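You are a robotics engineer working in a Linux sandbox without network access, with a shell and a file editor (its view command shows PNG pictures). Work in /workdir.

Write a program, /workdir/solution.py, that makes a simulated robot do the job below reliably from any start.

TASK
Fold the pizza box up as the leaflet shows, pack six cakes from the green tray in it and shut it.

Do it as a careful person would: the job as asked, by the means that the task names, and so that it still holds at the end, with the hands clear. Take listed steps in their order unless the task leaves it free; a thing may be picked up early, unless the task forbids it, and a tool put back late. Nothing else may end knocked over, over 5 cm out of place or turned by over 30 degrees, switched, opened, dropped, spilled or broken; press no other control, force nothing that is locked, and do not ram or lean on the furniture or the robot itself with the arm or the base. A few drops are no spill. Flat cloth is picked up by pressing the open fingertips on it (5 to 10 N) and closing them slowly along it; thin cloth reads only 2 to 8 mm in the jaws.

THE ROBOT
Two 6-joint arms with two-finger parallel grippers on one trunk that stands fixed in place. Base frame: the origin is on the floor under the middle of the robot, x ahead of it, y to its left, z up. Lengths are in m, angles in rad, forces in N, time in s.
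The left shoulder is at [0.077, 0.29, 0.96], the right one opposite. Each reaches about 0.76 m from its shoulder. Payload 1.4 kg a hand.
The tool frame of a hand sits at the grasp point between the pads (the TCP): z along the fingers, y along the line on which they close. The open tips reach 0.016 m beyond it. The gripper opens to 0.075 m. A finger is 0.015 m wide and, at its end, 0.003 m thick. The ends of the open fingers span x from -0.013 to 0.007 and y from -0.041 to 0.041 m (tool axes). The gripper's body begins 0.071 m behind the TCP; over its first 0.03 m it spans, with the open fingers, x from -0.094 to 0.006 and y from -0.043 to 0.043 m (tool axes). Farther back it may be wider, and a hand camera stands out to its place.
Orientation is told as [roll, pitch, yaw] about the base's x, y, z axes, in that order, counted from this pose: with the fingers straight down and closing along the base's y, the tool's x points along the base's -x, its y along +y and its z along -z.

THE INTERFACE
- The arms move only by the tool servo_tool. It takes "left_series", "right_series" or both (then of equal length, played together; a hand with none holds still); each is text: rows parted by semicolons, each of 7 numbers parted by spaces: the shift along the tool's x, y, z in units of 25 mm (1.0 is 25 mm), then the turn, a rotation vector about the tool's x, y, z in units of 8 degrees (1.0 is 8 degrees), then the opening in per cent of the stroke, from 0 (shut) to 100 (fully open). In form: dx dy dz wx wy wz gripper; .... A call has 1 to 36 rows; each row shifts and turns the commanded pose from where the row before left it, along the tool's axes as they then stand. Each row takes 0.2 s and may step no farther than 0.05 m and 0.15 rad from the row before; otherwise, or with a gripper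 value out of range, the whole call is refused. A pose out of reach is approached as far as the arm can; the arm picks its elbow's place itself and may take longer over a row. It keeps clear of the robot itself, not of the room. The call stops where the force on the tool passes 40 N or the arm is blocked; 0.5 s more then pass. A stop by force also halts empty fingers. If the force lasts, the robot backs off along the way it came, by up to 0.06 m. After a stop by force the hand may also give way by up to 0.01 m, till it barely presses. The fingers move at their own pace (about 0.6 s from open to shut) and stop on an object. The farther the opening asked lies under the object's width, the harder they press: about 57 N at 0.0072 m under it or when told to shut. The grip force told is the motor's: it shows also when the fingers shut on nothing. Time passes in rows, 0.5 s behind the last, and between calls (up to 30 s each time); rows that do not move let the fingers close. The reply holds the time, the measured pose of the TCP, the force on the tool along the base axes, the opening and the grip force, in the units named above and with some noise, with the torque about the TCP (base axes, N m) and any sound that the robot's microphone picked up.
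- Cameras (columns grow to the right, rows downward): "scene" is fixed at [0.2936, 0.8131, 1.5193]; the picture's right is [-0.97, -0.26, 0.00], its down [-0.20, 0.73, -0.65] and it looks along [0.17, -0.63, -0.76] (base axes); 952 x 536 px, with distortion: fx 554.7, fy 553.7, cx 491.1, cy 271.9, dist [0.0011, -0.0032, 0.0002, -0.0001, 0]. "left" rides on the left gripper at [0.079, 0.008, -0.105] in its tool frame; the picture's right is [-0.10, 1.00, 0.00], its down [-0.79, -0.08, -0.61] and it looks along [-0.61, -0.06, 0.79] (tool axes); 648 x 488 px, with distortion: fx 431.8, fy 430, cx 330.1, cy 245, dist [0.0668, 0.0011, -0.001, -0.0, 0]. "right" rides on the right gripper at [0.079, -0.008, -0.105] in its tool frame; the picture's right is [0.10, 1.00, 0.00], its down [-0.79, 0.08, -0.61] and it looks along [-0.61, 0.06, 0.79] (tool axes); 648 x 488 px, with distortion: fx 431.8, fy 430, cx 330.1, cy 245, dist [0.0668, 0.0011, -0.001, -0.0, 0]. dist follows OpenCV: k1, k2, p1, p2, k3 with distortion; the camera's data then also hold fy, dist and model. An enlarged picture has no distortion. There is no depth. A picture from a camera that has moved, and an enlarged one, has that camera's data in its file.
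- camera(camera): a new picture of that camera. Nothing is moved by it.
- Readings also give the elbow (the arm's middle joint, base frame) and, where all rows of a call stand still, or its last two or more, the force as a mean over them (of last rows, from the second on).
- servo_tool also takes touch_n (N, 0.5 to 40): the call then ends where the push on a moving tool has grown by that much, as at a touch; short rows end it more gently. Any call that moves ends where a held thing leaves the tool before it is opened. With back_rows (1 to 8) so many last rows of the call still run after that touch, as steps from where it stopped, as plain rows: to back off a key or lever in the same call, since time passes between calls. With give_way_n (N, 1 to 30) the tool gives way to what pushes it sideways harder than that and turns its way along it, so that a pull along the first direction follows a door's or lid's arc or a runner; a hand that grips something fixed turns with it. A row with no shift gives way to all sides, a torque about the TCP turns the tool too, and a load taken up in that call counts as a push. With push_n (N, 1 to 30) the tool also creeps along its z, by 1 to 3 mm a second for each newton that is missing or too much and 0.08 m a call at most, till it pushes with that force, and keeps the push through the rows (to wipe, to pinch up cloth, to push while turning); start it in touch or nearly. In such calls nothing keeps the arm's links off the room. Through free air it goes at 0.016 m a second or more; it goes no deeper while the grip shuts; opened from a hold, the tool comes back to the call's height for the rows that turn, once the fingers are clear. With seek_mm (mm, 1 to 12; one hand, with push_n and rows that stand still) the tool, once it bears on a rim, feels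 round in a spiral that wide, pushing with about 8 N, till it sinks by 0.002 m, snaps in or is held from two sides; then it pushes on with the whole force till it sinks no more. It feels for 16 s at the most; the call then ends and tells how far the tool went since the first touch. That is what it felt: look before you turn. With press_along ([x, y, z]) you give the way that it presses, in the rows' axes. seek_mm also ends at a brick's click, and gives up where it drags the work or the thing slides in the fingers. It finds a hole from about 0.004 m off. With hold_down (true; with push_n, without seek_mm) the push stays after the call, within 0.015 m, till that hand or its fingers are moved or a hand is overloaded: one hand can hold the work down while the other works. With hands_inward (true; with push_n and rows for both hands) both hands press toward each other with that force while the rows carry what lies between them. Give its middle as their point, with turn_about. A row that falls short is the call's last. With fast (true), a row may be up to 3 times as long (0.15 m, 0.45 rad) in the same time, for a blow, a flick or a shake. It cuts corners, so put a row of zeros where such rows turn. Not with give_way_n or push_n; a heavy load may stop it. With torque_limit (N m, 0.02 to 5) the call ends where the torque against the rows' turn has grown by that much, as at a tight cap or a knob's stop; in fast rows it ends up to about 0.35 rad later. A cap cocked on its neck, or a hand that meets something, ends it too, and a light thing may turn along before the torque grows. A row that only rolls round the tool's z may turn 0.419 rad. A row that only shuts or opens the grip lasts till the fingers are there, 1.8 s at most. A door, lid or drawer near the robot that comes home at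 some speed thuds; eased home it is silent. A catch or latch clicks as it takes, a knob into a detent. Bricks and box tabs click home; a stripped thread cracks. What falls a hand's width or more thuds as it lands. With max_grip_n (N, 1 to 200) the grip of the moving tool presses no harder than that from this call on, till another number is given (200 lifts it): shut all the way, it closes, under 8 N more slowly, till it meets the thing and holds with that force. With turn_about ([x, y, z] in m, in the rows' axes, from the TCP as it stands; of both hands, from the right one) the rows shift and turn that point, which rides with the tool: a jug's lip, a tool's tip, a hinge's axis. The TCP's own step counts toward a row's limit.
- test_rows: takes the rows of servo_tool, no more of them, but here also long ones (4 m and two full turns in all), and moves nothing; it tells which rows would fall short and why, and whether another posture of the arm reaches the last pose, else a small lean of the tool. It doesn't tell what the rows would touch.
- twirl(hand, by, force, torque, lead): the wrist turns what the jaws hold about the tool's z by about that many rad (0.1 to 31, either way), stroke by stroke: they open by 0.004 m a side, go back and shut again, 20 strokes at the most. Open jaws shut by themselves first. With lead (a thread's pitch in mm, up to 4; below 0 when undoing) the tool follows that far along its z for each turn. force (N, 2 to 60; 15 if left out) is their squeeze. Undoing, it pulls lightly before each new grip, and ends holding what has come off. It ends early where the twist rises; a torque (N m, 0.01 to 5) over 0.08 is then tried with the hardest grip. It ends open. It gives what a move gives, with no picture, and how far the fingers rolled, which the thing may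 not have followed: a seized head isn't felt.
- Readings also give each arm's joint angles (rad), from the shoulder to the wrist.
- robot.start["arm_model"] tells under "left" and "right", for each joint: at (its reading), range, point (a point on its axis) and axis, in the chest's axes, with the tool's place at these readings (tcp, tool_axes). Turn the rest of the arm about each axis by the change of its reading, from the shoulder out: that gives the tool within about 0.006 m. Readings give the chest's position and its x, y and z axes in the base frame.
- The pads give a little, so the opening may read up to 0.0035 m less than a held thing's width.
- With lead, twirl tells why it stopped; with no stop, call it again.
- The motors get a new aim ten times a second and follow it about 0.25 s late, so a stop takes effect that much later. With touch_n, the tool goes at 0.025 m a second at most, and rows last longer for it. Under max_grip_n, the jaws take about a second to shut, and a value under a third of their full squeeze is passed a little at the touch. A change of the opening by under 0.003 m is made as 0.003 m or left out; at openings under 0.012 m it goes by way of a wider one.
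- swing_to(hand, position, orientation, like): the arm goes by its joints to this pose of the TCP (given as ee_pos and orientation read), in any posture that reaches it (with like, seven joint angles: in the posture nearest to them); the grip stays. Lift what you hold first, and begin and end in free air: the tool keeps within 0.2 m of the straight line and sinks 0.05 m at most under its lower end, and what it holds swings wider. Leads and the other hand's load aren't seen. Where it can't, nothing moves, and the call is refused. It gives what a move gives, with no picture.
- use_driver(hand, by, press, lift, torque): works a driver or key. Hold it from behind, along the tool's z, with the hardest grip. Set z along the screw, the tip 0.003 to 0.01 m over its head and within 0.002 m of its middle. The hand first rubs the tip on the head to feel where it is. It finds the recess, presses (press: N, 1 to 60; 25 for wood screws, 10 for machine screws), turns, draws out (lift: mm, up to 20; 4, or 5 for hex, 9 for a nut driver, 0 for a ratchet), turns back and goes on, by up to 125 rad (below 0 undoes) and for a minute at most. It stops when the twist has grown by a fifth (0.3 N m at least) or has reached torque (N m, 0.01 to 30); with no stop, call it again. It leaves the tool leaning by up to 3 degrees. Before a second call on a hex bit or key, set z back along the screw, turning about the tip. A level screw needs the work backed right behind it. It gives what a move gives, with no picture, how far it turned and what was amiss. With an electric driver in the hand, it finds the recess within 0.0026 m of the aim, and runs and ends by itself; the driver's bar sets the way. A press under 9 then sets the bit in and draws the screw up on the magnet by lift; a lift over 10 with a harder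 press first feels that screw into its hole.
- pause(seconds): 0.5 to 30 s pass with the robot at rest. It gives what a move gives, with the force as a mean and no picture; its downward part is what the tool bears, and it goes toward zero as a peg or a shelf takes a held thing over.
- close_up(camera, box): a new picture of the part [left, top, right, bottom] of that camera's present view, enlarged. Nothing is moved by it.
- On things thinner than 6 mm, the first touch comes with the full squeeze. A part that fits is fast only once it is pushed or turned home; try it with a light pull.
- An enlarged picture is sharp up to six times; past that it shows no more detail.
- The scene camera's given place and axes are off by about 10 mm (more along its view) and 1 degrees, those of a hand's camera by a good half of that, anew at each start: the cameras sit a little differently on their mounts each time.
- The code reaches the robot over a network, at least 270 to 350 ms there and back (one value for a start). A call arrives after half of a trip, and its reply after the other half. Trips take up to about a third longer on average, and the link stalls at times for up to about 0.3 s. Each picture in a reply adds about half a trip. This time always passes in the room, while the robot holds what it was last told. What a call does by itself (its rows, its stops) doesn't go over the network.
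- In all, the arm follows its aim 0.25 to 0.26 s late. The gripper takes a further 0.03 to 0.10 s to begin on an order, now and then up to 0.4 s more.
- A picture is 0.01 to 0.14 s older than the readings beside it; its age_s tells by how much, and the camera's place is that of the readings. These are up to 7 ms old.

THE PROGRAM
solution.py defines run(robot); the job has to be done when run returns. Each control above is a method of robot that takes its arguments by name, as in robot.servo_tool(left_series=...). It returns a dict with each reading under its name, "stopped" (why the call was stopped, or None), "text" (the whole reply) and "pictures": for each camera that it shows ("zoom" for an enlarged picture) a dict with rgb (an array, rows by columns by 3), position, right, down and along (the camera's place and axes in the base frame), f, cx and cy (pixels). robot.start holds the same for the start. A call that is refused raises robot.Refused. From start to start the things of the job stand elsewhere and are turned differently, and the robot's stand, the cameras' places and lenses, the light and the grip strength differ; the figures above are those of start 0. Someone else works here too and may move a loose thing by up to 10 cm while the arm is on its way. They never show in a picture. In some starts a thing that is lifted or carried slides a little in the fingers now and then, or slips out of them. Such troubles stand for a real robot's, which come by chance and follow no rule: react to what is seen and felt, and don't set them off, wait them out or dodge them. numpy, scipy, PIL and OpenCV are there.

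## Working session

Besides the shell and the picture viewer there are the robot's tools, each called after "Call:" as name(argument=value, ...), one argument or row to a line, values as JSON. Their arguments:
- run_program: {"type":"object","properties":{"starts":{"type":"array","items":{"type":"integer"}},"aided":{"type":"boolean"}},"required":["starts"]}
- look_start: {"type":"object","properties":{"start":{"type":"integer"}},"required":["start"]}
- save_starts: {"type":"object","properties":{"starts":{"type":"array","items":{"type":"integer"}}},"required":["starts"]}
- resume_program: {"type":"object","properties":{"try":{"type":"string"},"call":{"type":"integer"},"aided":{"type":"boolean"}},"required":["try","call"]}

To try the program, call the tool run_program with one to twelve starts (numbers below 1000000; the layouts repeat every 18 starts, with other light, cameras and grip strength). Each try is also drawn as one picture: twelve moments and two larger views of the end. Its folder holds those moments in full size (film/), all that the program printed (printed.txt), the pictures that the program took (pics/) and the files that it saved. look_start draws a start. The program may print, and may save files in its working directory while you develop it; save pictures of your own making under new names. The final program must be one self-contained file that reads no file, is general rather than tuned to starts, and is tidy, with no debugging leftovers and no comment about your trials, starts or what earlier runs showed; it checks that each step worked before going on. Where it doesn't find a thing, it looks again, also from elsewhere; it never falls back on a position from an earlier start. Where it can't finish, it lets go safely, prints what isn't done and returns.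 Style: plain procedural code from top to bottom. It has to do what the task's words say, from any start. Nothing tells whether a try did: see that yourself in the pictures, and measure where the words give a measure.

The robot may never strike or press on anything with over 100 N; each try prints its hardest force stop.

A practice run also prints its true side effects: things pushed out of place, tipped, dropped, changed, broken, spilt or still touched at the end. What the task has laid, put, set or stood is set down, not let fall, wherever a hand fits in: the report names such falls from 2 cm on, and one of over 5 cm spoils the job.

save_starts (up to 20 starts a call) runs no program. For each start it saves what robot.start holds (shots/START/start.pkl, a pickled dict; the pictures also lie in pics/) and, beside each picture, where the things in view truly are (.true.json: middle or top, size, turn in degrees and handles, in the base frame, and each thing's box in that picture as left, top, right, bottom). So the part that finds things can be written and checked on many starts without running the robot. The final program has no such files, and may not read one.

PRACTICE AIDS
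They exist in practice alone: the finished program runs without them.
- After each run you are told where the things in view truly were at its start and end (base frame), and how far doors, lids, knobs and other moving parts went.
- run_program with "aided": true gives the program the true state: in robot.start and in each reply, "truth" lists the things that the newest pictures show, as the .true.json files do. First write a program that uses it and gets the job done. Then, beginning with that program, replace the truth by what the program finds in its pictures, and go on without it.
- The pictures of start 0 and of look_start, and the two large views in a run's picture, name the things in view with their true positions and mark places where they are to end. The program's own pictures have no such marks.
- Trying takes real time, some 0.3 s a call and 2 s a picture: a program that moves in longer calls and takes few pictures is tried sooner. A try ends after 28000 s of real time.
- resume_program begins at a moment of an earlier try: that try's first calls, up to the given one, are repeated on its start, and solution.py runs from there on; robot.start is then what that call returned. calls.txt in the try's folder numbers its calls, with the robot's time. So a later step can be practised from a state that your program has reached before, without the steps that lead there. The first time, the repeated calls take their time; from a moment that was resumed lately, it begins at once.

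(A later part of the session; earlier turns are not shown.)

```bash
cd /workdir; cat dev/two.py
```

```text
SPRINGBACK = [0, 13, 17, 29, 40, 54, 71, 102, 119, 146], [0, 0, 3, 10, 16, 24, 34, 51, 63, 88]
CREASE_MOMENT = 1.3
ROLL = 35


def springs_back(name, peak):
    believe(name, max(angle_of(name), np.interp(peak, *SPRINGBACK)))


def lifted(hand, height=0.075):
    aim = pose(*S['aim', hand][:3])
    return raised(hand, aim, max(height, aim[0][2] - TABLE + 0.04))


def lift(hand, height=0.075):
    make_room(hand, lifted(hand, height))
    go(hand, pose(*S['aim', hand][:3]), lifted(hand, height))


def let_go():
    play({hand: through(hand, [pose(*S['aim', hand][:3])]) for hand in HANDS})
    play({hand: through(hand, [lifted(hand)]) for hand in HANDS})


def hovering(hand, aim, distance=0.08):
    return eased(hand, pose(aim[0] - aim[1][:, 2] * distance, *aim[1:3]))


def hardest(hand, aim, direction, most=18.0):
    """The hardest push this way that the soft arm gives at this pose without taking itself for blocked."""
    (a, A, *_), (b, B, *_) = (strained(hand, pose(*aim[:3], unit(direction) * force)) for force in (0, 10))
    return unit(direction) * min(most, 1.0 / np.linalg.norm(b - a), 3.6 / Rotation.from_matrix(A.T @ B).magnitude())


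def reach_merit(hand, *poses):
    return np.interp(margin(hand, *poses), [-1, 0.04, 0.2], [-2, 0, 0.05])


def room_merit(room, least, ample):
    """Room counts a little up to an ample measure, and heavily where it falls under the least."""
    return np.interp(room, [least - 0.1, least, ample], [-2, 0, 2.5 * (ample - least)])


def stances(hand, spots, against, angles={}):
    """Poses in which the shut fingers can press on the card at these spots, each with its merit."""
    frames, found = panel_frames(angles), []
    for spot in spots:
        point = on_box(*spot, 0.003)
        out = outward(hand, point)
        for back, sideways, roll in itertools.product((-15, 0, 15, 28, 40), (-30, -15, 0, 15, 30), range(-100, 101, 40)):
            aim = pose(point, rot(cross(out, UP), back) @ rot(out, sideways) @ rot(UP, roll) @ facing(-out))
            if point[0] > S['edge'] + 0.012 and (reach := margin(hand, aim)) > 0.05:
                balls = spheres(hand, aim)
                if (room := off_card(balls[2:], frames)) > 0.004 and (height := (balls[14:, 2] - balls[14:, 3]).min() - TABLE) > 0.025:
                    aim = pose(*aim[:3], against + hardest(hand, aim, -UP))
                    room = min(room, 0.015) + min(height, 0.05)
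                    found.append((min(reach, 0.25) * 0.15 - np.hypot(back, sideways) * 0.0002 + 2 * room - 0.003 * aim[3][2]
                                  + room_merit(leeway(hand, aim), 0.01, 0.025), aim))
    return [stance for stance in found if stance[0] > 0]


def team_up(works, spots, against=np.zeros(3), angles={}):
    """The best pair of a work, given as (hand, merit, poses, particulars), and a hold for the other hand."""
    pairs, frames = [], panel_frames()
    for hand in {work[0] for work in works}:
        holder = other(hand)
        holds = [(merit, aim, claimed(holder, raised(holder, aim, 0.075)), taken(holder, aim)) for merit, aim in stances(holder, spots, against, angles)]
        rated = [(merit + reach_merit(hand, *poses) + 3 * min(off_card(spheres(hand, poses[1])[8:], frames), 0.012), poses, how)
                 for worker, merit, poses, how in works if worker == hand and holds]
        for merit, poses, how in sorted(rated, key=lambda work: -work[0])[:14]:
            waiting, busy = claimed(hand, poses[0]), np.vstack([taken(hand, p) for p in poses])
            merit += room_merit(min(leeway(hand, p) for p in poses), 0.008, 0.022)
            for worth, aim, over, down in holds:
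                spin = max(abs(cross(p[0] - aim[0], p[3])[2]) for p in poses)
                room = room_merit(min(apart(over, waiting), apart(down, busy)), 0.028, 0.048)
                pairs.append((merit + worth + room - 0.2 * max(spin - 0.25, 0), hand, how, aim, poses))
    return best(pairs or [(-9, None, None, None, None)])


def press(hand, aim):
    go(hand, raised(hand, aim, aim[0][2] - TABLE + 0.015))
    go(hand, pose(*aim[:3]), pose(*aim[:3], UP * aim[3][2] * 0.7), aim, step=0.006)


def supposing(place, function, *arguments):
    """What the function would give with the box at this place."""
    now, X['box'] = X['box'], np.array(place, float)
    result = function(*arguments)
    X['box'] = now
    return result


def box_room(rest=(-0.025, 0.06)):
    """The room that the box leaves to the leaflet and the trunk and to the tray, and how far its point `rest` is in from the table's edge."""
    points = placed(RIM[::4], RIM_PANEL[::4])
    return np.array([off_room(np.c_[points, np.zeros(len(points))]), cdist(points[:, :2], S['tray'][:, :2]).min() - 0.06, on_box(*rest)[0] - S['edge']])


def best_place(ideal, *rest):
    """The place nearest to an ideal one (x, y, degrees) that has room for the box; its cost, and that of the present place."""
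    def cost(place):
        return abs(place - ideal) @ [1, 0.5, 0.15] + 3 * np.maximum(0.028 - supposing(place, box_room, *rest), 0).sum()

    ideal = np.multiply(ideal, [1, 1, np.pi / 180])
    place = np.array([ideal[0], max(ideal[1], S['tray'][:, 1].max() + 0.3), ideal[2]])
    for step in [0.03] * 6 + [0.01] * 4 + [0.004] * 3:
        place = min((place + np.multiply(way, [step, step, 3 * step]) for way in itertools.product((0, -1, 1), repeat=3)), key=cost)
    return place, cost(place), cost(X['box'])


def better_place(plan, merit):
    """A place nearby where the arms have more room for a plan that has this merit here, or None."""
    def cost(place):
        return 0.2 * abs(place - X['box']) @ [1, 1, 0.2] + np.interp(supposing(place, box_room).min(), [-0.1, 0.004, 0.02], [5, 0.06, 0])

    places = X['box'] + np.array(list(itertools.product(range(-4, 5), range(-2, 3), range(-3, 4)))) * [0.01, 0.03, 0.07]
    worth, found = merit + 0.05, None
    for place in sorted(places, key=cost)[:100] if merit < 0.25 else []:
        if (value := supposing(place, plan)[0] - cost(place)) > worth:
            worth, found = value, place
        if found is not None and worth > 0.33 - cost(place):
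            break
    return found


def get_ready(plan, movable=True):
    """Moves the box if the plan is cramped where it stands, brings both hands over their places and looks.
    Returns the working hand, the particulars of its work and the hold."""
    merit, hand, how, stance, poses = plan()
    for _ in range(2 * movable):
        if (place := better_place(plan, merit)) is None:
            break
        note('SHIFT %.2f' % merit, np.round(X['box'] * [1000, 1000, 57.3]), np.round(place * [1000, 1000, 57.3]))  #D
        shift(place)
        merit, hand, how, stance, poses = plan()
    if hand is None:
        raise Trouble('no arm reaches there')
    plan_info(hand, how, stance, poses, merit)  #D
    travel(hand, poses[0])
    travel(other(hand), raised(other(hand), stance, max(0.075, stance[0][2] - TABLE + 0.03)))
    look(*HANDS)
    return hand, how, stance


def shift(place):
    (carry if angle_of('inner wall') > 60 else drag)(place)
    inspect()


def drag(place):
    """Both hands press on the card and slide it to this place (x, y, turn); where the soft arms lag, they are sent farther."""
    origin, change = box_frame()[0], place - X['box']

    def path(hand, aim):
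        points = [origin + k * change * [1, 1, 0] + turned(UP * change[2] * k) @ (aim[0] - origin) for k in np.linspace(0, 1, 16)]
        pull = (points[-1] - points[0]) / max(np.linalg.norm(points[-1] - points[0]), 0.012)
        return [eased(hand, pose(point + 0.006 * pull, aim[1], 0, (0.5 * pull - UP) * 6), limit=24) for point in points]

    def spots(*vs):
        return [(u, v) for u in (-0.04, 0.02, 0.06) for v in vs if supposing(place, on_box, u, v)[0] > S['edge'] + 0.02][:2 * len(vs)]

    works = [('left', merit, [raised('left', aim, 0.075), *path('left', aim)[::15]], aim) for merit, aim in stances('left', spots(0.16), np.zeros(3))]
    _, *aims = get_ready(lambda: team_up(works, spots(-0.02, -0.11)), False)
    for hand, aim in zip(HANDS, aims):
        press(hand, pose(*aim[:3], -UP * 6))
    play({hand: (way := path(hand, aim)) + way[-1:] * 2 for hand, aim in zip(HANDS, aims)})
    for _ in range(4):
        lags = {hand: (S['aim', hand][0] - measured(hand)[0]) * [1, 1, 0] for hand in HANDS}
        show('dragged to %s' % np.round(place * [1000, 1000, 57.3]), HANDS)  #D
        if max(map(np.linalg.norm, lags.values())) < 0.006:
            break
        for hand, lag in lags.items():
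            S['trim', hand] = S['trim', hand] + lag * min(0.9, 0.018 / (np.linalg.norm(lag) + 1e-6))
        play({hand: [S['aim', hand]] * 3 for hand in HANDS})
    X['box'] = place
    S.update({('trim', hand): np.zeros(3) for hand in HANDS})
    play({hand: [pose(*S['aim', hand][:3], -UP * 4)] * 2 for hand in HANDS})
    let_go()


def section(name, place, sign, sideways, way=1):
    """An upright plane across a crease of the base: a point under the crease, the way outward, the axes of a tool that closes in it."""
    outline = PANELS[name][1]
    along = unit(outline[1] - outline[0])
    out = box_frame()[1] @ cross(UP, along) * way
    R = rot(out, sideways) @ facing(sign * cross(out, UP))
    return on_box(*((outline[0] + outline[1]) / 2 + np.abs(along) * place)[:2], max(-0.006 * R[2, 0], 0.01 * R[2, 0])), out, R


def finger(plane, s, z, push=0.0, down=0.0, gap=0.07, lean=4.0, which=1):
    """The pose that has the outer fingertip (or the inner one) at s beyond the crease and z over the table, and pushes inward and down."""
    point, out, R = plane
    T = rot(cross(UP, out), lean)
    return pose(point + out * s + UP * z - which * T @ out * gap / 2, T @ R, gap, -out * push - UP * down)


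def fingertip(hand, plane, which=1):
    """Where that fingertip has got to in the plane."""
    point, out, _ = plane
    tip, R = measured(hand)
    tip = tip - FLEX * S['aim', hand][3][:3] + which * R[:, 1] * np.sign(R[:, 1] @ out) * S['reply'][hand + '_grip_width'] / 2
    return np.array([out, UP]) @ (tip - point)


def catch_path(plane, width, force, resistance, top, n=23):
    """Carries an edge up by friction till the crease has given way."""
    path = []
    for a in np.radians(top) * np.linspace(0, 1, n) ** 1.35:
        along, across = force * np.cos(a), resistance * min(1, 0.12 + a / 0.24)
        path.append(finger(plane, width * np.cos(a), width * np.sin(a), along * np.cos(a) + across * np.sin(a), along * np.sin(a) - across * np.cos(a)))
    return path


def feel_table(hand, plane, s):
    """Sets the outer finger on the table and returns the plane with the height that it felt."""
    go(hand, finger(plane, s, 0.015))
    go(hand, finger(plane, s, 0), finger(plane, s, 0, 0, 4), step=0.006, wait=1)
    info('table', hand, plane)  #D
    return plane[0] + UP * np.clip(fingertip(hand, plane)[1], -0.003, 0.008), *plane[1:]


def feel_edge(hand, plane, s, z, force):
    """Pushes the outer finger against an edge that should be at s and returns the plane, moved to where the edge is."""
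    go(hand, finger(plane, s + 0.01, z, 0, 2 * (z < 0.003)), *(finger(plane, s, z, push, 2 * (z < 0.003)) for push in (3, force)), step=0.005, wait=2)
    info('edge', hand, plane)  #D
    return plane[0] + plane[1] * np.clip(fingertip(hand, plane)[0] - s, -0.006, 0.006), *plane[1:]


def awkwardness(plane, width, place, sign, sideways, way=1):
    """A flap is best taken in its middle, with the hand upright, and not just at the table's edge."""
    return -0.001 * abs(sideways) - 0.1 * abs(place) - 3 * max(0.025 - abs((plane[0] + plane[1] * width)[0] - S['edge'] - 0.005), 0)


def catch_edge(name, width, way, force, top, spots, onward=lambda plane: [], angles={}):
    """Lifts the edge that lies this far from a crease, outward or across the base, while the other hand holds the card down beyond it."""
    resistance = CREASE_MOMENT * np.linalg.norm(np.diff(PANELS[name][1][:2], axis=0)) / width + 0.2

    def plan():
        works = []
        for hand, *how in itertools.product(HANDS, (-0.045, -0.015, 0.015), (-1, 1), range(-36, 37, 6), [way]):
            plane = section(name, *how)
            poses = [eased(hand, finger(plane, width + 0.01, 0.08)), *catch_path(plane, width, force, resistance, top, 3), *onward(plane)[::-5]]
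            works.append((hand, awkwardness(plane, width, *how), poses, how))
        return team_up(works, spots, plane[1] * force * 0.45, angles)

    hand, how, stance = get_ready(plan)
    press(other(hand), stance)
    plane = feel_edge(hand, feel_table(hand, section(name, *how), width + 0.01), width, 0, force)
    path = catch_path(plane, width, force, resistance, top)
    play({hand: path})
    info('carried', hand, plane)  #D
    return hand, plane, path


def break_side(where):
    """Breaks a side's crease: one hand holds that side flat, the other lifts the opposite edge of the blank."""
    name, width, sign = where + ' side', 0.2539, 1 if where == 'far' else -1
    hand, plane, path = catch_edge(name, width, -1, 6, 33, [(sign * 0.119, v) for v in (-0.06, -0.035, -0.01, 0.015)])
    s, z = fingertip(hand, plane)
    if np.hypot(s, z) > width - 0.013:
        springs_back(name, np.degrees(np.arctan2(z, s)))
        play({hand: path[-2:4:-2] + [finger(plane, width + 0.012, 0.012)]})
    note('broken r%.0f' % (np.hypot(s, z) * 1000))  #D
    let_go()


def sweep_pose(plane, width, angle, resistance):
    """Holds a flap at this angle: up to upright with the finger's face behind its edge, from there with the tip on its back."""
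    a = np.radians(angle)
    depth = np.interp(angle, [10, 45, 90, 130], [0.007, 0.011, 0.014, 0.009])
    if angle <= 90:
        push = resistance * np.interp(angle, [20, 90], [1.6, 1])
        return finger(plane, width * np.cos(a) + 0.001, max(0.001, width * np.sin(a) - depth), push, (push * np.sin(a) - resistance) * np.cos(a),
                      np.interp(angle, [50, 90], [0.07, 0.03]))
    radius, force = width - depth, resistance * width / (width - depth)
    return finger(plane, radius * np.cos(a) + HALF_CARD * np.sin(a), HALF_CARD + radius * np.sin(a) - HALF_CARD * np.cos(a),
                  force * np.sin(a), -force * np.cos(a), 0.03)


def last_push(hand, plane, width, peak, resistance):
    """A side that is to stay upright has to be pressed hard against its stop."""
    aim = sweep_pose(plane, width, peak, resistance)
    return pose(*aim[:3], hardest(hand, aim, -0.42 * plane[1] - UP, 15.0)) if peak > 130 else aim


def raise_flap(name, width, peak, places, spots):
    """Raises a flap of the base whose edge is off the table while the other hand holds the base down."""
    resistance = CREASE_MOMENT * np.linalg.norm(np.diff(PANELS[name][1][:2], axis=0)) / width

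    def plan():
        works = []
        for hand, *how in itertools.product(HANDS, places, (-1, 1), range(-42, 43, 6)):
            plane = section(name, *how)
            poses = [eased(hand, finger(plane, width + 0.01, 0.08)), finger(plane, 0.02, width + 0.035, gap=0.04),
< truncated lines 297-554 >
...ot) for knot in along_knots([(*knot, 0.03)[:4] for knot in knots], n)]
    return path + [tuck_pose(plane, fold) for fold in np.linspace(5, 62, 13)]


def roll_front():
    def plan():
        works = []
        for hand, *how in itertools.product(HANDS, (-0.03, 0, 0.03), (-1, 1), range(-48, 49, 6)):
            path = roll_path(section('front wall', *how))
            works.append((hand, -0.001 * abs(how[2]) - 0.1 * abs(how[0]), [raised(hand, path[0], 0.12)] + path[::8] + path[-1:], how))
        return team_up(works, [(u, v) for u in (-0.05, 0, 0.05) for v in (0.02, 0.04)], box_frame()[1][:, 1] * -2)

    hand, how, stance = get_ready(plan)
    plane = section('front wall', *how)
    press(other(hand), stance)
    if angle_of('front wall') < 82:
        path = roll_path(plane)
        S['clicks'] = 0
        go(hand, raised(hand, path[0], 0.12), path[0], wait=1)
        for i in range(1, len(path), 4):
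            go(hand, *path[i:i + 4])
            info('roll %.0f' % (S['reply'][hand + '_grip_width'] * 1000), hand, plane, -1)  #D
        if fingertip(hand, plane, -1)[1] > 0.04:
            raise Trouble('the inner wall did not go down')
    else:
        go(hand, *(finger(plane, -0.0035, z, 0, 0, 0.04, 0, 0) for z in (0.09, 0.02)), step=0.015)
    for name in NAMES:
        if name in ('front wall', 'wall top', 'inner wall') or name.endswith(('side', 'front ear')):
            believe(name, 90)
    seat_tabs(hand, *how)


def top_holds(hand):
    """Poses in which the shut fingers press across the top of the double wall, each with its merit."""
    u, v, _ = box_frame()[1].T
    for place, sign, lean, inward in itertools.product((-0.08, -0.055, 0.055, 0.08), (-1, 1), range(-40, 41, 10), (0, 10, 20)):
        R = rot(v, lean) @ rot(u, -inward) @ facing(sign * v)
        aim = pose(on_box(place, -0.076, 0.055) + 0.003 * R[:, 0], R)
        if margin(hand, aim) > 0.04 and aim[0][0] > S['edge'] + 0.012:
            aim = pose(*aim[:3], hardest(hand, aim, -UP, 26.0))
            yield reach_merit(hand, aim) + room_merit(leeway(hand, aim), 0.01, 0.025) - 0.0003 * abs(lean) - 0.001 * abs(inward - 10) - 0.003 * aim[3][2], aim


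def seat_tabs(hand, place, sign, sideways):
    """One hand presses on top of the double wall while the other pinches it gently, till the tabs click into their slots.
    The wall top is held down a while before and after, so that its crease takes the set."""
    def pinching(place, sideways, gap=0.025):
        return finger(section('front wall', place, sign, sideways), 0.002, 0.018, 0, 0, gap, 0)

    holder, options = other(hand), []
    holds = [(merit, aim, np.vstack([taken(holder, p) for p in (aim, raised(holder, aim, 0.1))])) for merit, aim in top_holds(holder)]
    for u, lean in itertools.product((-0.05, -0.03, 0, 0.03), range(-48, 49, 6)):
        pinch = pinching(u, lean)
        busy = np.vstack([taken(hand, p) for p in (pinch, raised(hand, pinch, 0.075))])
        worth = reach_merit(hand, pinch) + room_merit(leeway(hand, pinch), 0.008, 0.022) - 0.3 * abs(u) - 0.3 * abs(u - place) - 0.001 * abs(lean - sideways)
        options += [(worth + merit + room_merit(apart(balls, busy), 0.028, 0.045), aim, pinch, (u, lean)) for merit, aim, balls in holds]
    merit, stance, pinch, how = best(options)
    go(hand, pinching(place, sideways), pinch, step=0.01, wait=1)
    show('open', [hand])  #D
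    plan_info(hand, how, stance, [pinch], merit)  #D
    lift(holder, 0.08)
    travel(holder, raised(holder, stance, 0.08))
    settle(holder, raised(holder, stance, 0.07))
    press(holder, stance)
    show('pressed', HANDS)  #D
    S['robot'].pause(seconds=12)
    for squeeze in 16, 26, 12, 40:
        shut = pinching(*how, 0.009)
        go(hand, shut, pose(*shut[:2], 0, -UP * 8), step=0.003, wait=7, max_grip_n=squeeze)
        show('shut %d clicks %d' % (squeeze, S['clicks']), HANDS)  #D
        go(hand, pose(*shut[:2], 0.024, -UP * 2), wait=4, max_grip_n=200)
        show('slipped clicks %d' % S['clicks'])  #D
        if MOCK: S['clicks'] = 2  #D
        if S['clicks'] >= 2:
            S['robot'].pause(seconds=25)
            peep('set', holder)  #D
            break
    let_go()


def holding_lid(plane, wall, lid, gap=0.0, depth=0.065, pull=0.0, push=0.0):
    """Holds the lid by its faces from above, pulls along it and pushes across it; the plane is that of the lid's crease in the flat blank."""
    w, a, radius = np.radians(wall), np.radians(wall + lid), 0.1963 - depth
    return finger(plane, 0.051 * (np.cos(w) - 1) + radius * np.cos(a), HALF_CARD + 0.051 * np.sin(w) + radius * np.sin(a),
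                  push * np.sin(a) - pull * np.cos(a), -push * np.cos(a) - pull * np.sin(a), gap, 90 - wall - lid, 0)


def lid_pull(plane):
    """The lid's crease is the weaker one, so the back wall is raised by a pull along the lid."""
    return [holding_lid(plane, wall, 100 - 0.85 * wall, 0, 0.065, np.interp(wall, [10, 30, 70], [2, 4, 4.5]), np.interp(wall, [10, 70], [0.5, 2])) for wall in range(10, 71, 4)]


def raise_lid():
    width, resistance = 0.1963, 1.0
    hand, plane, _ = catch_edge('lid', width, 1, 7, 62, [(u, v) for u in (-0.07, -0.045, -0.02) for v in (0.005, 0.02)], lid_pull, {'back wall': 65, 'lid': 45})
    go(hand, eased(hand, finger(plane, 0.13, 0.19)), finger(plane, 0.21, 0.13), finger(plane, 0.21, 0.03))
    info('freed', hand, plane)  #D
    go(hand, *(sweep_pose(plane, width, a, resistance) for a in np.linspace(12, 112, 24)), step=0.015, wait=1)
    picture('right'); info('swept', hand, plane)  #D
    go(hand, holding_lid(plane, 8, 90, 0.03), step=0.012)
    path = lid_pull(plane)
    go(hand, holding_lid(plane, 8, 90), wait=4)
    picture('right'); info('grasped %.1f' % (S['reply'][hand + '_grip_width'] * 1000), hand, plane, 0)  #D
    go(hand, *path, wait=1)
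    S['robot'].pause(seconds=10)
    peep('lid', 'right')  #D
    believe('back wall', 30)
    believe('lid', 53)
    go(hand, holding_lid(plane, 50, 42), holding_lid(plane, 27, 54), step=0.012)
    go(hand, holding_lid(plane, 27, 54, 0.05), wait=2)
    go(hand, eased(hand, holding_lid(plane, 27, 54, 0.05, -0.025)))
    lift(other(hand))


def wall_planes():
    """Planes across the back wall's crease in which the left hand can lie nearly level behind it, each with its merit."""
    for place, sign, sideways in itertools.product((-0.03, 0, 0.03), (-1, 1), range(-30, 31, 6)):
        _, out, R = section('back wall', place, sign, sideways)
        plane = on_box(place, 0.0815), out, R
        poses = [straddle(plane, 22, 0, 0.1), straddle(plane, 45, 0), straddle(plane, 90, 8), straddle(plane, 90, 6, 0, 17)]
        yield min(margin('left', *poses), 0.2) - 0.002 * abs(sideways) - abs(place), plane


def straddle(plane, wall, force, behind=0.0, lean=None):
    """The open hand pushes the back wall with its lower finger, while its upper one is over the lid."""
    lean = lean or np.interp(wall, [22, 50], [67, 75])
    w, steep = np.radians([wall, min(wall + 15, 98)])
    s, z = 0.043 * np.cos(w) + 0.002 * np.sin(w) + behind, HALF_CARD + 0.043 * np.sin(w) - HALF_CARD * np.cos(w) + 0.3 * max(behind - 0.035, 0)
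    tip, R, *rest = finger(plane, s, z, force * np.sin(steep), -force * np.cos(steep), OPEN, lean)
    lower, T = plane[0] + plane[1] * s + UP * z, rot(R[:, 2], np.interp(lean, [32, 60], [ROLL, 0]))
    return lower + T @ (tip - lower), T @ R, *rest


def holding_cake(hand, bottom, turn, lean, gap=0.0, rise=0.0, force=0.0):
    """The pose at a cake that stands on this point; the fingers lean away from the shoulder, turned about the upright by `turn`."""
    way = rot(UP, turn) @ outward(hand, bottom)
    R = rot(cross(way, UP), lean) @ facing(-way)
    return pose(bottom + UP * (0.017 + rise) + R @ [0.003, 0, 0.008], R, gap, -UP * force)


def cake_grips(hand, bottom, others):
    """For each lean of the hand, the best turn at a cake's place, with its merit."""
    frames, found = panel_frames(), {}
    cakes = np.array([(*cake[:2], cake[2] + 0.01, 0.023) for cake in others] + [(0, 0, 9, 0)])
    for lean, turn in itertools.product(range(0, 37, 6), range(-90, 91, 15)):
        poses = [holding_cake(hand, bottom, turn, lean, 0.056, rise) for rise in (0, 0.08)]
        reach = margin(hand, *poses)
        if reach > 0.04:
            balls = spheres(hand, poses[0])
            room = min(off_card(balls[2:], frames), 0.008) + 0.5 * min(apart(balls, cakes), 0.006) + min(*(leeway(hand, p) for p in (poses[0], hovering(hand, poses[1], 0.03))), 0.02)
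            found[lean] = max(found.get(lean, (-9,)), (0.2 * min(reach, 0.15) + 8 * room - 0.0004 * lean - 0.00005 * abs(turn), turn))
    return found


def nearest_cake(point, within):
    cakes = [cake for cake in S['cakes'] if np.linalg.norm((cake - point)[:2]) < within]
    return min(cakes, key=lambda cake: np.linalg.norm(cake - point), default=None)


def free_slots():
    slots = [on_box(u, v, 0.003) for v in (0.034, -0.025) for u in (0.056, 0, -0.056)]
    return [slot for slot in slots if nearest_cake(slot, 0.013) is None]


def pack_cake():
    """Carries the cake that suits best to the next free place in the box. One that lies astray in the box comes first."""
    def others(cake):
        return [rest for rest in S['cakes'] if rest is not cake]

    slots, options = free_slots(), []
    placed_well = [nearest_cake(on_box(u, v), 0.013) for u in (0.056, 0, -0.056) for v in (0.034, -0.025)]
    loose = [cake for cake in S['cakes'] if all(cake is not good for good in placed_well)]
    for cake in [cake for cake in loose if np.linalg.norm(cake - on_box(0, 0)) < 0.11] or loose:
        slot = next((slot for slot in slots if all(np.linalg.norm(rest - slot) > 0.047 for rest in others(cake))), slots[0])
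        for hand in HANDS:
            here, there = cake_grips(hand, cake, others(cake)), cake_grips(hand, slot, others(cake))
            options += [(here[lean][0] + there[lean][0] + 0.08 * (hand == 'right') + 0.05 * cake[1], hand, cake, slot, lean, here[lean][1], there[lean][1])
                        for lean in here if lean in there]
    merit, hand, cake, slot, lean, first, second = best(options)
    note('cake', round(merit, 3), hand, np.round(cake[:2] * 1000), lean, first, second)  #D
    travel(hand, hovering(hand, holding_cake(hand, cake, first, lean, 0.066, 0.03), 0.07), wait=1)
    note_cakes(snap(hand))
    if (cake := nearest_cake(cake, 0.02)) is None:
        raise Trouble('the cake is not where it was')
    settle(hand, holding_cake(hand, cake, first, lean, 0.066, 0.035))
    go(hand, holding_cake(hand, cake, first, lean, 0.066), step=0.012, wait=1)
    go(hand, holding_cake(hand, cake, first, lean), max_grip_n=4)
    show('cake', [hand])  #D
    if MOCK: S['reply'][hand + '_grip_width'] = 0.04; S['mock cakes'] = others(cake) + [slot]  #D
    if not 0.03 < S['reply'][hand + '_grip_width'] < 0.052:
        raise Trouble('no cake is in the fingers')
    S['cakes'] = others(cake)
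    make_room(hand, holding_cake(hand, slot, second, lean, 0, 0.075))
    go(hand, holding_cake(hand, cake, first, lean, 0, 0.075), holding_cake(hand, slot, second, lean, 0, 0.075), carrying=True)
    settle(hand, holding_cake(hand, slot, second, lean, 0, 0.034), step=0.015, carrying=True)
    go(hand, holding_cake(hand, slot, second, lean), holding_cake(hand, slot, second, lean, 0, 0, 1), step=0.008, wait=1, carrying=True)
    show('set', [hand])  #D
    go(hand, holding_cake(hand, slot, second, lean, 0.054), wait=2)
    go(hand, holding_cake(hand, slot, second, lean, 0.054, 0.04), hovering(hand, holding_cake(hand, slot, second, lean, 0.054, 0.04), 0.07), step=0.02, wait=1, max_grip_n=200)
    note_cakes(snap(hand))


def shut_lid():
    """The left hand pushes the back wall upright and the lid half down, so that its wings slip in before the back ears.
    The right one backs the box meanwhile. Then its upper finger bends the flap till the lower one meets the front wall,
    and carries it down behind that wall; last it presses the lid home."""
    back = best(wall_planes())[1]
    fronts = [section('front wall', 0, sign, sideways) for sign in (-1, 1) for sideways in range(-30, 31, 6)]
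    front = max(fronts, key=lambda plane: min(margin('right', finger(plane, -0.04, 0.125, 0, 0, 0, 38), *(finger(plane, s, z, 0, 0, 0.036, 61) for s, z in ((0, 0.02), (0.025, 0.1)))), 0.2) - 0.2 * abs(plane[2][2, 0]))

    def poking(s, z, push=0.0, down=0.0):
        return finger(front, s, z, push, down, 0, 38)

    def tucking(s, z, push=0.0, down=0.0):
        return finger(front, s, z, push, down, 0.036, 61)

    def squeeze(shape, *knots):
        """Each knot has the right fingertip's place, its push inward and down, and the left hand's lean."""
        knots = along_knots(knots, 6 * len(knots) - 5) + [knots[-1]] * 2
        play({'right': [shape(*knot[:4]) for knot in knots], 'left': [straddle(back, 90, 0.5 + 0.9 * knot[2], 0, knot[4]) for knot in knots]})
        info('sq %s' % np.round(fingertip('left', back) * 1000), 'right', front)  #D

    travel('right', poking(0.03, 0.1))
    settle('right', poking(0.012, 0.03))
    now = max(22, angle_of('back wall'))
    travel('left', straddle(back, now, 0, 0.12, 58))
    settle('left', straddle(back, now, 0, 0.1))
    go('right', poking(0.002, 0.03), step=0.006)
    for knots in ([(now, 0, 0.1, 70), (now, 0, 0.05, 72), (now, 1, 0, 74)], [(now, 1, 0, 74), (70, 4.5, 0, 75), (90, 8, 0, 70)], [(90, 8, 0, 70), (90, 8, 0, 46)]):
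        knots = along_knots(knots, 12) + knots[-1:]
        play({'left': [straddle(back, *knot) for knot in knots], 'right': [poking(0.002, 0.03, max(knot[1] - 1, 0), 0.2 * knot[1]) for knot in knots]})
    S['robot'].pause(seconds=8)
    squeeze(poking, (0.002, 0.03, 7, 1.6, 46), (0.002, 0.03, 0, 0, 46))
    go('right', poking(0.045, 0.04), tucking(0.06, 0.1), step=0.015)
    go('left', straddle(back, 90, 0.5, 0, 42))
    settle('right', tucking(0.021, 0.097))
    peep('over', 'right')  #D
    knots = [(0.021, 0.097, 0, 0, 42), (0.021, 0.052, 0.5, 1, 42), (0.011, 0.044, 3.5, 2, 38), (0.002, 0.039, 7, 2, 32), (0.002, 0.019, 7, 4, 25), (0.012, 0.025, 0, 0, 25), (0.035, 0.04, 0, 0, 25)]
    for a, b in zip(knots, knots[1:]):
        squeeze(tucking, a, b)
    go('right', poking(0.025, 0.08), poking(0.01, 0.11), poking(-0.04, 0.105), step=0.02)
    go('left', straddle(back, 90, 0, 0.01, 50), straddle(back, 90, 0, 0.09, 55))
    settle('right', poking(-0.04, 0.09))
    peep('above', 'right')  #D
    for _ in range(3):
        go('right', poking(-0.04, 0.055, 0, 1.5), step=0.006, wait=1)
        peep('home', 'right')  #D
        if (high := fingertip('right', front)[1] - 0.055) < 0.003:
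            break
        S['trim', 'right'] = S['trim', 'right'] - UP * min(high, 0.008)
    S['robot'].pause(seconds=10)
    go('right', poking(-0.04, 0.06), poking(-0.02, 0.11), poking(0.08, 0.16), step=0.015)
    believe('back wall', 88)
    believe('lid', 90)
    believe('lid flap', 90)
```

```bash
cd /workdir; sed -n 290,560p dev/two.py
```

```text
    resistance = CREASE_MOMENT * np.linalg.norm(np.diff(PANELS[name][1][:2], axis=0)) / width

    def plan():
        works = []
        for hand, *how in itertools.product(HANDS, places, (-1, 1), range(-42, 43, 6)):
            plane = section(name, *how)
            poses = [eased(hand, finger(plane, width + 0.01, 0.08)), finger(plane, 0.02, width + 0.035, gap=0.04),
                     *(sweep_pose(plane, width, a, resistance) for a in (10, 50, 90)), last_push(hand, plane, width, peak, resistance)]
            works.append((hand, awkwardness(plane, width, *how), poses, how))
        return team_up(works, spots, plane[1] * resistance * 0.7)

    hand, how, stance = get_ready(plan)
    press(other(hand), stance)
    now = angle_of(name)
    s, z = width * np.cos(np.radians(now)), width * np.sin(np.radians(now))
    plane = feel_table(hand, section(name, *how), s + 0.01 + 0.008 * (now > 25))
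    if now < 25:
        plane = feel_edge(hand, plane, s, max(z - 0.008, 0), 1.6 * resistance)
    path = [sweep_pose(plane, width, a, resistance * min(1, 0.1 + (now < 25) + (a - now) / 25)) for a in np.linspace(now, min(peak - 6, 140), 26)]
    go(hand, *path[:13], step=0.02)
    info('half', hand, plane)  #D
    if now < 25 and peak > 130 and fingertip(hand, plane)[0] > 0.036:
        raise Trouble('the finger jammed on the edge')
    go(hand, *path[13:], last_push(hand, plane, width, peak, resistance), step=0.02, wait=3)
    if peak > 130 and fingertip(hand, plane)[1] > 0.01:
        for _ in range(3):  #D
            info('dwell', hand, plane); S['reply'] = S['robot'].pause(seconds=10)  #D
        if 0:  #D
          S['robot'].pause(seconds=30)
    s, z = fingertip(hand, plane)
    reached = np.degrees(np.arctan2(z - HALF_CARD, s) - HALF_CARD / width)
    info('reached %.0f F%.0f' % (reached, np.linalg.norm(S['aim', hand][3])), hand, plane)  #D
    springs_back(name, reached)
    now = angle_of(name)
    go(hand, *(sweep_pose(plane, width, a, resistance * k) for a, k in zip(np.linspace(min(reached, peak), min(now, 90), 6), np.linspace(1, 0, 6))),
       finger(plane, width * np.cos(np.radians(now)) + 0.014, width * np.sin(np.radians(now)) - 0.008, gap=0.04))
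    info('off', hand, plane)  #D
    let_go()


def fold_side(where):
    sign = 1 if where == 'near' else -1
    raise_flap(where + ' side', 0.0509, 151, (-0.045, -0.015, 0.015), [(sign * u, v) for u in (0.055,) for v in (-0.06, -0.035, -0.01, 0.015)])


def grasping(hand, name, point, R, gap, angles):
    """The pose of a hand that holds a panel by its faces; point and axes are told for the flat blank."""
    turns, shifts = panel_frames(angles)
    k = NAMES.index(name)
    return eased(hand, pose(turns[k] @ point + shifts[k], turns[k] @ R, gap), limit=10)


def along_knots(knots, n):
    return [[np.interp(k, np.arange(len(knots)), column) for column in zip(*knots)] for k in np.linspace(0, len(knots) - 1, n)]


def wall_grip(how, gap=0.0, force=0.0):
    """The right hand's pose on a wall of the formed box."""
    point, out, R = section(*how)
    return pose(point - out * 0.0035 * (how[0] == 'front wall') + UP * 0.024, R, gap, -UP * force, cross(out, UP) * force * 0.015)


def wall_grips():
    """The ways to grip the box where it now stands, with the merit of each and the room that it takes up.
    A squeeze works the front wall's tabs loose, so the sides are better."""
    found = {}
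    for how in itertools.product(('near side', 'far side', 'front wall'), (-0.045, 0.0, 0.03), (-1, 1), range(-40, 41, 10)):
        aim = wall_grip(how, 0, 8)
        if (reach := margin('right', aim, hovering('right', aim, 0.05))) > 0.04:
            room = min(leeway('right', aim), leeway('right', hovering('right', wall_grip(how, 0.05))), off_card(spheres('right', aim)[6:]) + 0.008)
            cost = 0.0002 * abs(how[3]) + 0.15 * (how[0] == 'front wall') + 4 * max(S['edge'] + 0.012 - aim[0][0], 0)
            found[how] = np.interp(reach, [0.04, 0.15], [0, 0.02]) + room_merit(room, 0.012, 0.022) - cost, taken('right', aim)
    return found


def take_box(how):
    """The right hand grips a wall."""
    travel('right', hovering('right', wall_grip(how, 0.05), 0.08))
    look('right')
    settle('right', hovering('right', wall_grip(how, 0.05), 0.04))
    go('right', wall_grip(how, 0.05), step=0.012, wait=1)
    go('right', wall_grip(how), wait=4)
    show('taken %s' % (how,), ['right'])  #D
    if MOCK: return  #D
    if not 0.001 < S['reply']['right_grip_width'] < 0.016:
        raise Trouble('the wall is not in the fingers')


def move_box(how, place):
    steps = along_knots([X['box'], place], 2 + int(np.linalg.norm((place - X['box']) * [40, 40, 9])))
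    go('right', *(supposing(step, wall_grip, how, 0, 1) for step in steps))
    X['box'] = place
    go('right', wall_grip(how, 0, 8), wait=1)
    show('moved to %s' % np.round(place * [1000, 1000, 57.3]), ['right'])  #D


def leave_box(how):
    go('right', wall_grip(how), wall_grip(how, 0.035), wait=2)
    go('right', hovering('right', S['aim', 'right'], 0.07))


def carry(place):
    """Moves the formed box to this place."""
    here, there = wall_grips(), supposing(place, wall_grips)
    how = best((here[how][0] + there[how][0] - 0.1 * abs(how[1]), how) for how in here if how in there)[1]
    take_box(how)
    move_box(how, place)
    leave_box(how)


def tab_path(name, point, R, ahead, peak, lean, n):
    """The left hand comes to a panel, takes it by its faces and turns it in to `peak`, while it leans the panel that bears it to that angle."""
    (bearer, outline), now = PANELS[name], angle_of(name)
    point = np.array([*point, HALF_CARD]) + R[:, 0] * 0.004
    first = grasping('left', name, point, rot(outline[1] - outline[0], ahead) @ R, 0.055 if bearer == 'lid' else 0.035, {})
    bends = ({name: np.interp(k, [0, 1], [now + max(ahead, 0), peak]), bearer: np.interp(k, [0, 0.5], [angle_of(bearer), lean])} for k in np.linspace(0, 1, n))
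    return [hovering('left', first, 0.06), first, *(grasping('left', name, point, R, 0, angles) for angles in bends)]


def tab_works(name, point, directions, peak, leans):
    """The ways to bend a panel with the fingers in one of these directions, the first of which are the better."""
    works = []
    for (rank, into), sign, ahead, lean in itertools.product(enumerate(directions), (-1, 1), (0, -12, 12), leans):
        R = np.array([cross(sign * UP, into), sign * UP, into]).T
        if 'wing' not in name or R[0, 0] * point[0] < 0:
            how = name, point, R, ahead, peak, lean
            works.append(('left', -0.0005 * abs(ahead) - 0.008 * rank - 0.0004 * abs(lean - angle_of(PANELS[name][0])), tab_path(*how, 5), how))
    return works


def bend_tab(how):
    """Bends the panel and holds it a while, so that its crease takes the set."""
    name, point, R, _, peak, lean = how
    hand, poses = 'left', tab_path(*how, 21)
    settle(hand, hovering(hand, poses[1], 0.03))
    go(hand, poses[1], step=0.01, wait=1)
    go(hand, poses[2], wait=4)
    show('grip', [hand])  #D
    go(hand, *poses[3:], turn=0.14, wait=1)
    S['robot'].pause(seconds=12)
    peep('peak', hand)  #D
    believe(name, 0.59 * (peak - 5))
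    poses = [grasping(hand, name, np.array([*point, HALF_CARD]) + R[:, 0] * 0.004, R, 0, {name: angle, PANELS[name][0]: lean}) for angle in np.linspace(peak, angle_of(name) + 8, 10)]
    go(hand, *poses, turn=0.14)
    go(hand, pose(*poses[-1][:2], 0.04), wait=2)
    go(hand, hovering(hand, S['aim', hand], 0.05 if name.endswith('ear') else 0.09))
    lift(hand)


def fold_ear(where, end):
    """The left hand bends an ear in while the right one presses on the flat front wall or, later, on the base."""
    u = 1 if where == 'far' else -1
    if end == 'front':
        v, tilts, peak, spots = -0.116, (0, 12, -12, 24), 140, [(-u * 0.07, -0.17), (-u * 0.03, -0.17)]
    else:
        v, tilts, peak, spots = 0.118, (-12, 0, 12), 156, [(x, y) for x in (-0.06, -0.02, 0.02, 0.06) for y in (-0.045, -0.025)]
    directions = [rot(UP, u * tilt) @ [-u, 0, 0] for tilt in tilts]
    _, how, stance = get_ready(lambda: team_up(tab_works(f'{where} {end} ear', (u * 0.127, v), directions, peak, [92 if end == 'front' else 90]), spots))
    press('right', stance)
    bend_tab(how)
    let_go()


def fold_held(name, point, directions, peak, lids, yaws):
    """The right hand turns the box to where the left one can best bend this panel, and holds it there."""
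    def options(cost):
        grips, found = wall_grips(), []
        works = [(merit + reach_merit('left', *poses), poses, how) for _, merit, poses, how in tab_works(name, point, directions, peak, lids)]
        for merit, poses, how in sorted(works, key=lambda work: -work[0])[:6]:
            busy = np.vstack([taken('left', p) for p in poses])
            merit += room_merit(min(leeway('left', p) for p in poses), 0.012, 0.028) + 3 * min(off_card(spheres('left', poses[1])[8:]), 0.012) - cost
            found += [(merit + worth + here.get(grip, -0.03) + room_merit(apart(busy, holding), 0.035, 0.055), X['box'], grip, how)
                      for grip, (worth, holding) in grips.items()]
        return found

    here = {grip: worth for grip, (worth, _) in wall_grips().items() if worth > -0.03}
    places = [best_place([x, 0.115, yaw])[:2] for yaw in yaws for x in (0.38, 0.41, 0.44, 0.47)]
    merit, place, grip, how = best(option for place, cost in places for option in supposing(place, options, 0.2 * cost + 0.02 * abs(place[2] - X['box'][2])))
    if grip not in here:
        shift(place)
    take_box(grip)
    move_box(grip, place)
    plan_info('left', [*how[3:], np.degrees(np.arcsin(how[2][int(name.endswith('ear')), 2]))], S['aim', 'right'], tab_path(*how, 9), merit)  #D
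    inspect(hands=['left'])
    travel('left', tab_path(*how, 2)[0])
    look('left')
    bend_tab(how)
    leave_box(grip)


def fold_wing(where):
    u = 1 if where == 'far' else -1
    fold_held(where + ' wing', (u * 0.128, 0.25), [rot(UP, -u * tilt) @ [0, -1, 0] for tilt in (20, 14, 8, 2)], 157, angle_of('lid') + np.array([0, -15, 15]), (0, 15, 30, 45, 60))


def fold_lid_flap():
    fold_held('lid flap', (0.03, 0.305), [rot(UP, tilt) @ [0, -1, 0] for tilt in (0, 20, -20)], 118, np.array([65, 55, 45]) - angle_of('back wall'), (-25, -12, 0))


def tipping(hand, where, place, sign, tilt):
    """A hand takes a side by its faces and lifts the base about the front wall's crease."""
    u = 1 if where == 'far' else -1
    R = rot(UP, tilt) @ np.array([(0, -sign * u, 0), (0, 0, sign), (-u, 0, 0)]).T
    tip, R = grasping(hand, where + ' side', np.array([u * 0.132, place, HALF_CARD]), R, 0, {})[:2]
    point, out, _ = section('front wall', 0, 1, 0)
    turns = [(rot(cross(UP, out), a), min(1, a / 14)) for a in np.linspace(0, 40, 13)]
    return [pose(tip, R, 0.035)] + [eased(hand, pose(point + T @ (tip - point), T @ R, 0, T @ UP * 2.8 * k), limit=10) for T, k in turns]


def break_front():
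    """Breaks the front wall's crease: one hand holds that wall flat, the other lifts the base."""
    def plan():
        works = []
        for hand, *how in itertools.product(HANDS, ('near', 'far'), (0.025, 0.055), (-1, 1), (-30, -15, 0, 15, 30)):
            poses = tipping(hand, *how)
            works.append((hand, -0.0005 * abs(how[3]), [hovering(hand, poses[0], 0.06), *poses[::5], poses[-1]], how))
        return team_up(works, [(0, -0.099)])

    hand, how, stance = get_ready(plan)
    press(other(hand), stance)
    poses = tipping(hand, *how)
    go(hand, hovering(hand, poses[0], 0.04), poses[0], step=0.02, wait=1)
    go(hand, poses[1], wait=3)
    show('grip', [hand])  #D
    go(hand, *poses[1:], wait=2)
    show('tipped', [hand])  #D
    springs_back('front wall', 27)
    go(hand, *poses[-2:0:-1])
    go(hand, poses[0], wait=2)
    let_go()


def raise_front():
    raise_flap('front wall', 0.1065, 90, (-0.02, 0, 0.02), [(u, 0.025) for u in (-0.04, -0.015, 0.015, 0.04)])


def roll_pose(plane, wall, fold, moment, gap=0.03):
    """The inner finger holds the inner wall bent over by `fold` from the front wall, pressing as steeply as friction lets it."""
    w, f, radius = np.radians(wall), np.radians(wall + fold), 0.044
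    steep = f + np.radians(np.interp(fold, [0, 25, 80, 105], [0, 17, 17, 5]))
    return finger(plane, 0.051 * np.cos(w) + radius * np.cos(f) + 0.003 * np.sin(f), HALF_CARD + 0.051 * np.sin(w) + radius * np.sin(f) - HALF_CARD * np.cos(f),
                  moment / radius * np.sin(steep), -moment / radius * np.cos(steep), gap, np.interp(wall + fold, [110, 165], [10, -8]), -1)


def tuck_pose(plane, fold):
    """Bends the inner wall down by this angle with the inner finger while the outer one backs the front wall."""
    f = np.radians(fold)
    s = -0.004 - 0.037 * np.cos(f) - HALF_CARD * np.sin(f)
    return finger(plane, s, 0.0525 - 0.037 * np.sin(f) + HALF_CARD * np.cos(f), np.interp(fold, [0, 25, 50], [-1, -2, 0]), np.interp(fold, [0, 45, 80], [8.5, 6, 3]),
                  np.interp(fold, [25, 50], [0.016, 0.003]) - s, np.interp(fold, [0, 25], [-8, 0]), -1)


def roll_path(plane):
    """Breaks the wall top's crease against the ears, lets them spring back, and rolls the inner wall over them and down.
    A wall that has been rolled before is pushed upright with the outer finger instead."""
    now, fold = angle_of('front wall'), angle_of('wall top') + angle_of('inner wall')
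    if fold > 85:
        path = [finger(plane, 0.038 * np.cos(a) + 0.002, 0.038 * np.sin(a), 7 * k * np.sin(a), -7 * k * np.cos(a), OPEN, 30)
                for k in np.linspace(0, 1, 9) for a in [np.radians(now - 20 + (110 - now) * k)]]
        path += [finger(plane, 0.002, 0.038, *knot) for knot in along_knots([(7, 0, OPEN, 30), (6, 0, 0.05, 35), (1, 5, 0.042, 0)], 9)]
        return path + [tuck_pose(plane, fold) for fold in np.linspace(26, 62, 9)]
    path = [roll_pose(plane, now - 3, fold - 24, 0)]
    for knots, n in [([(now + 5, fold, 0.02), (86, fold + 5, 0.13)], 8), ([(88, fold + 10, 0.18), (91, max(27, fold + 15), 0.28), (90, max(70, fold + 20), 0.29)], 12),
                     ([(88, 62, 0.2), (66, max(36, fold), 0.06)], 4), ([(70, max(44, fold), 0.1), (80, 72, 0.28), (80, 102, 0.36, 0.055)], 12)]:
        path += [roll_pose(plane, *knot) for knot in along_knots([(*knot, 0.03)[:4] for knot in knots], n)]
    return path + [tuck_pose(plane, fold) for fold in np.linspace(5, 62, 13)]


def roll_front():
    def plan():
        works = []
```

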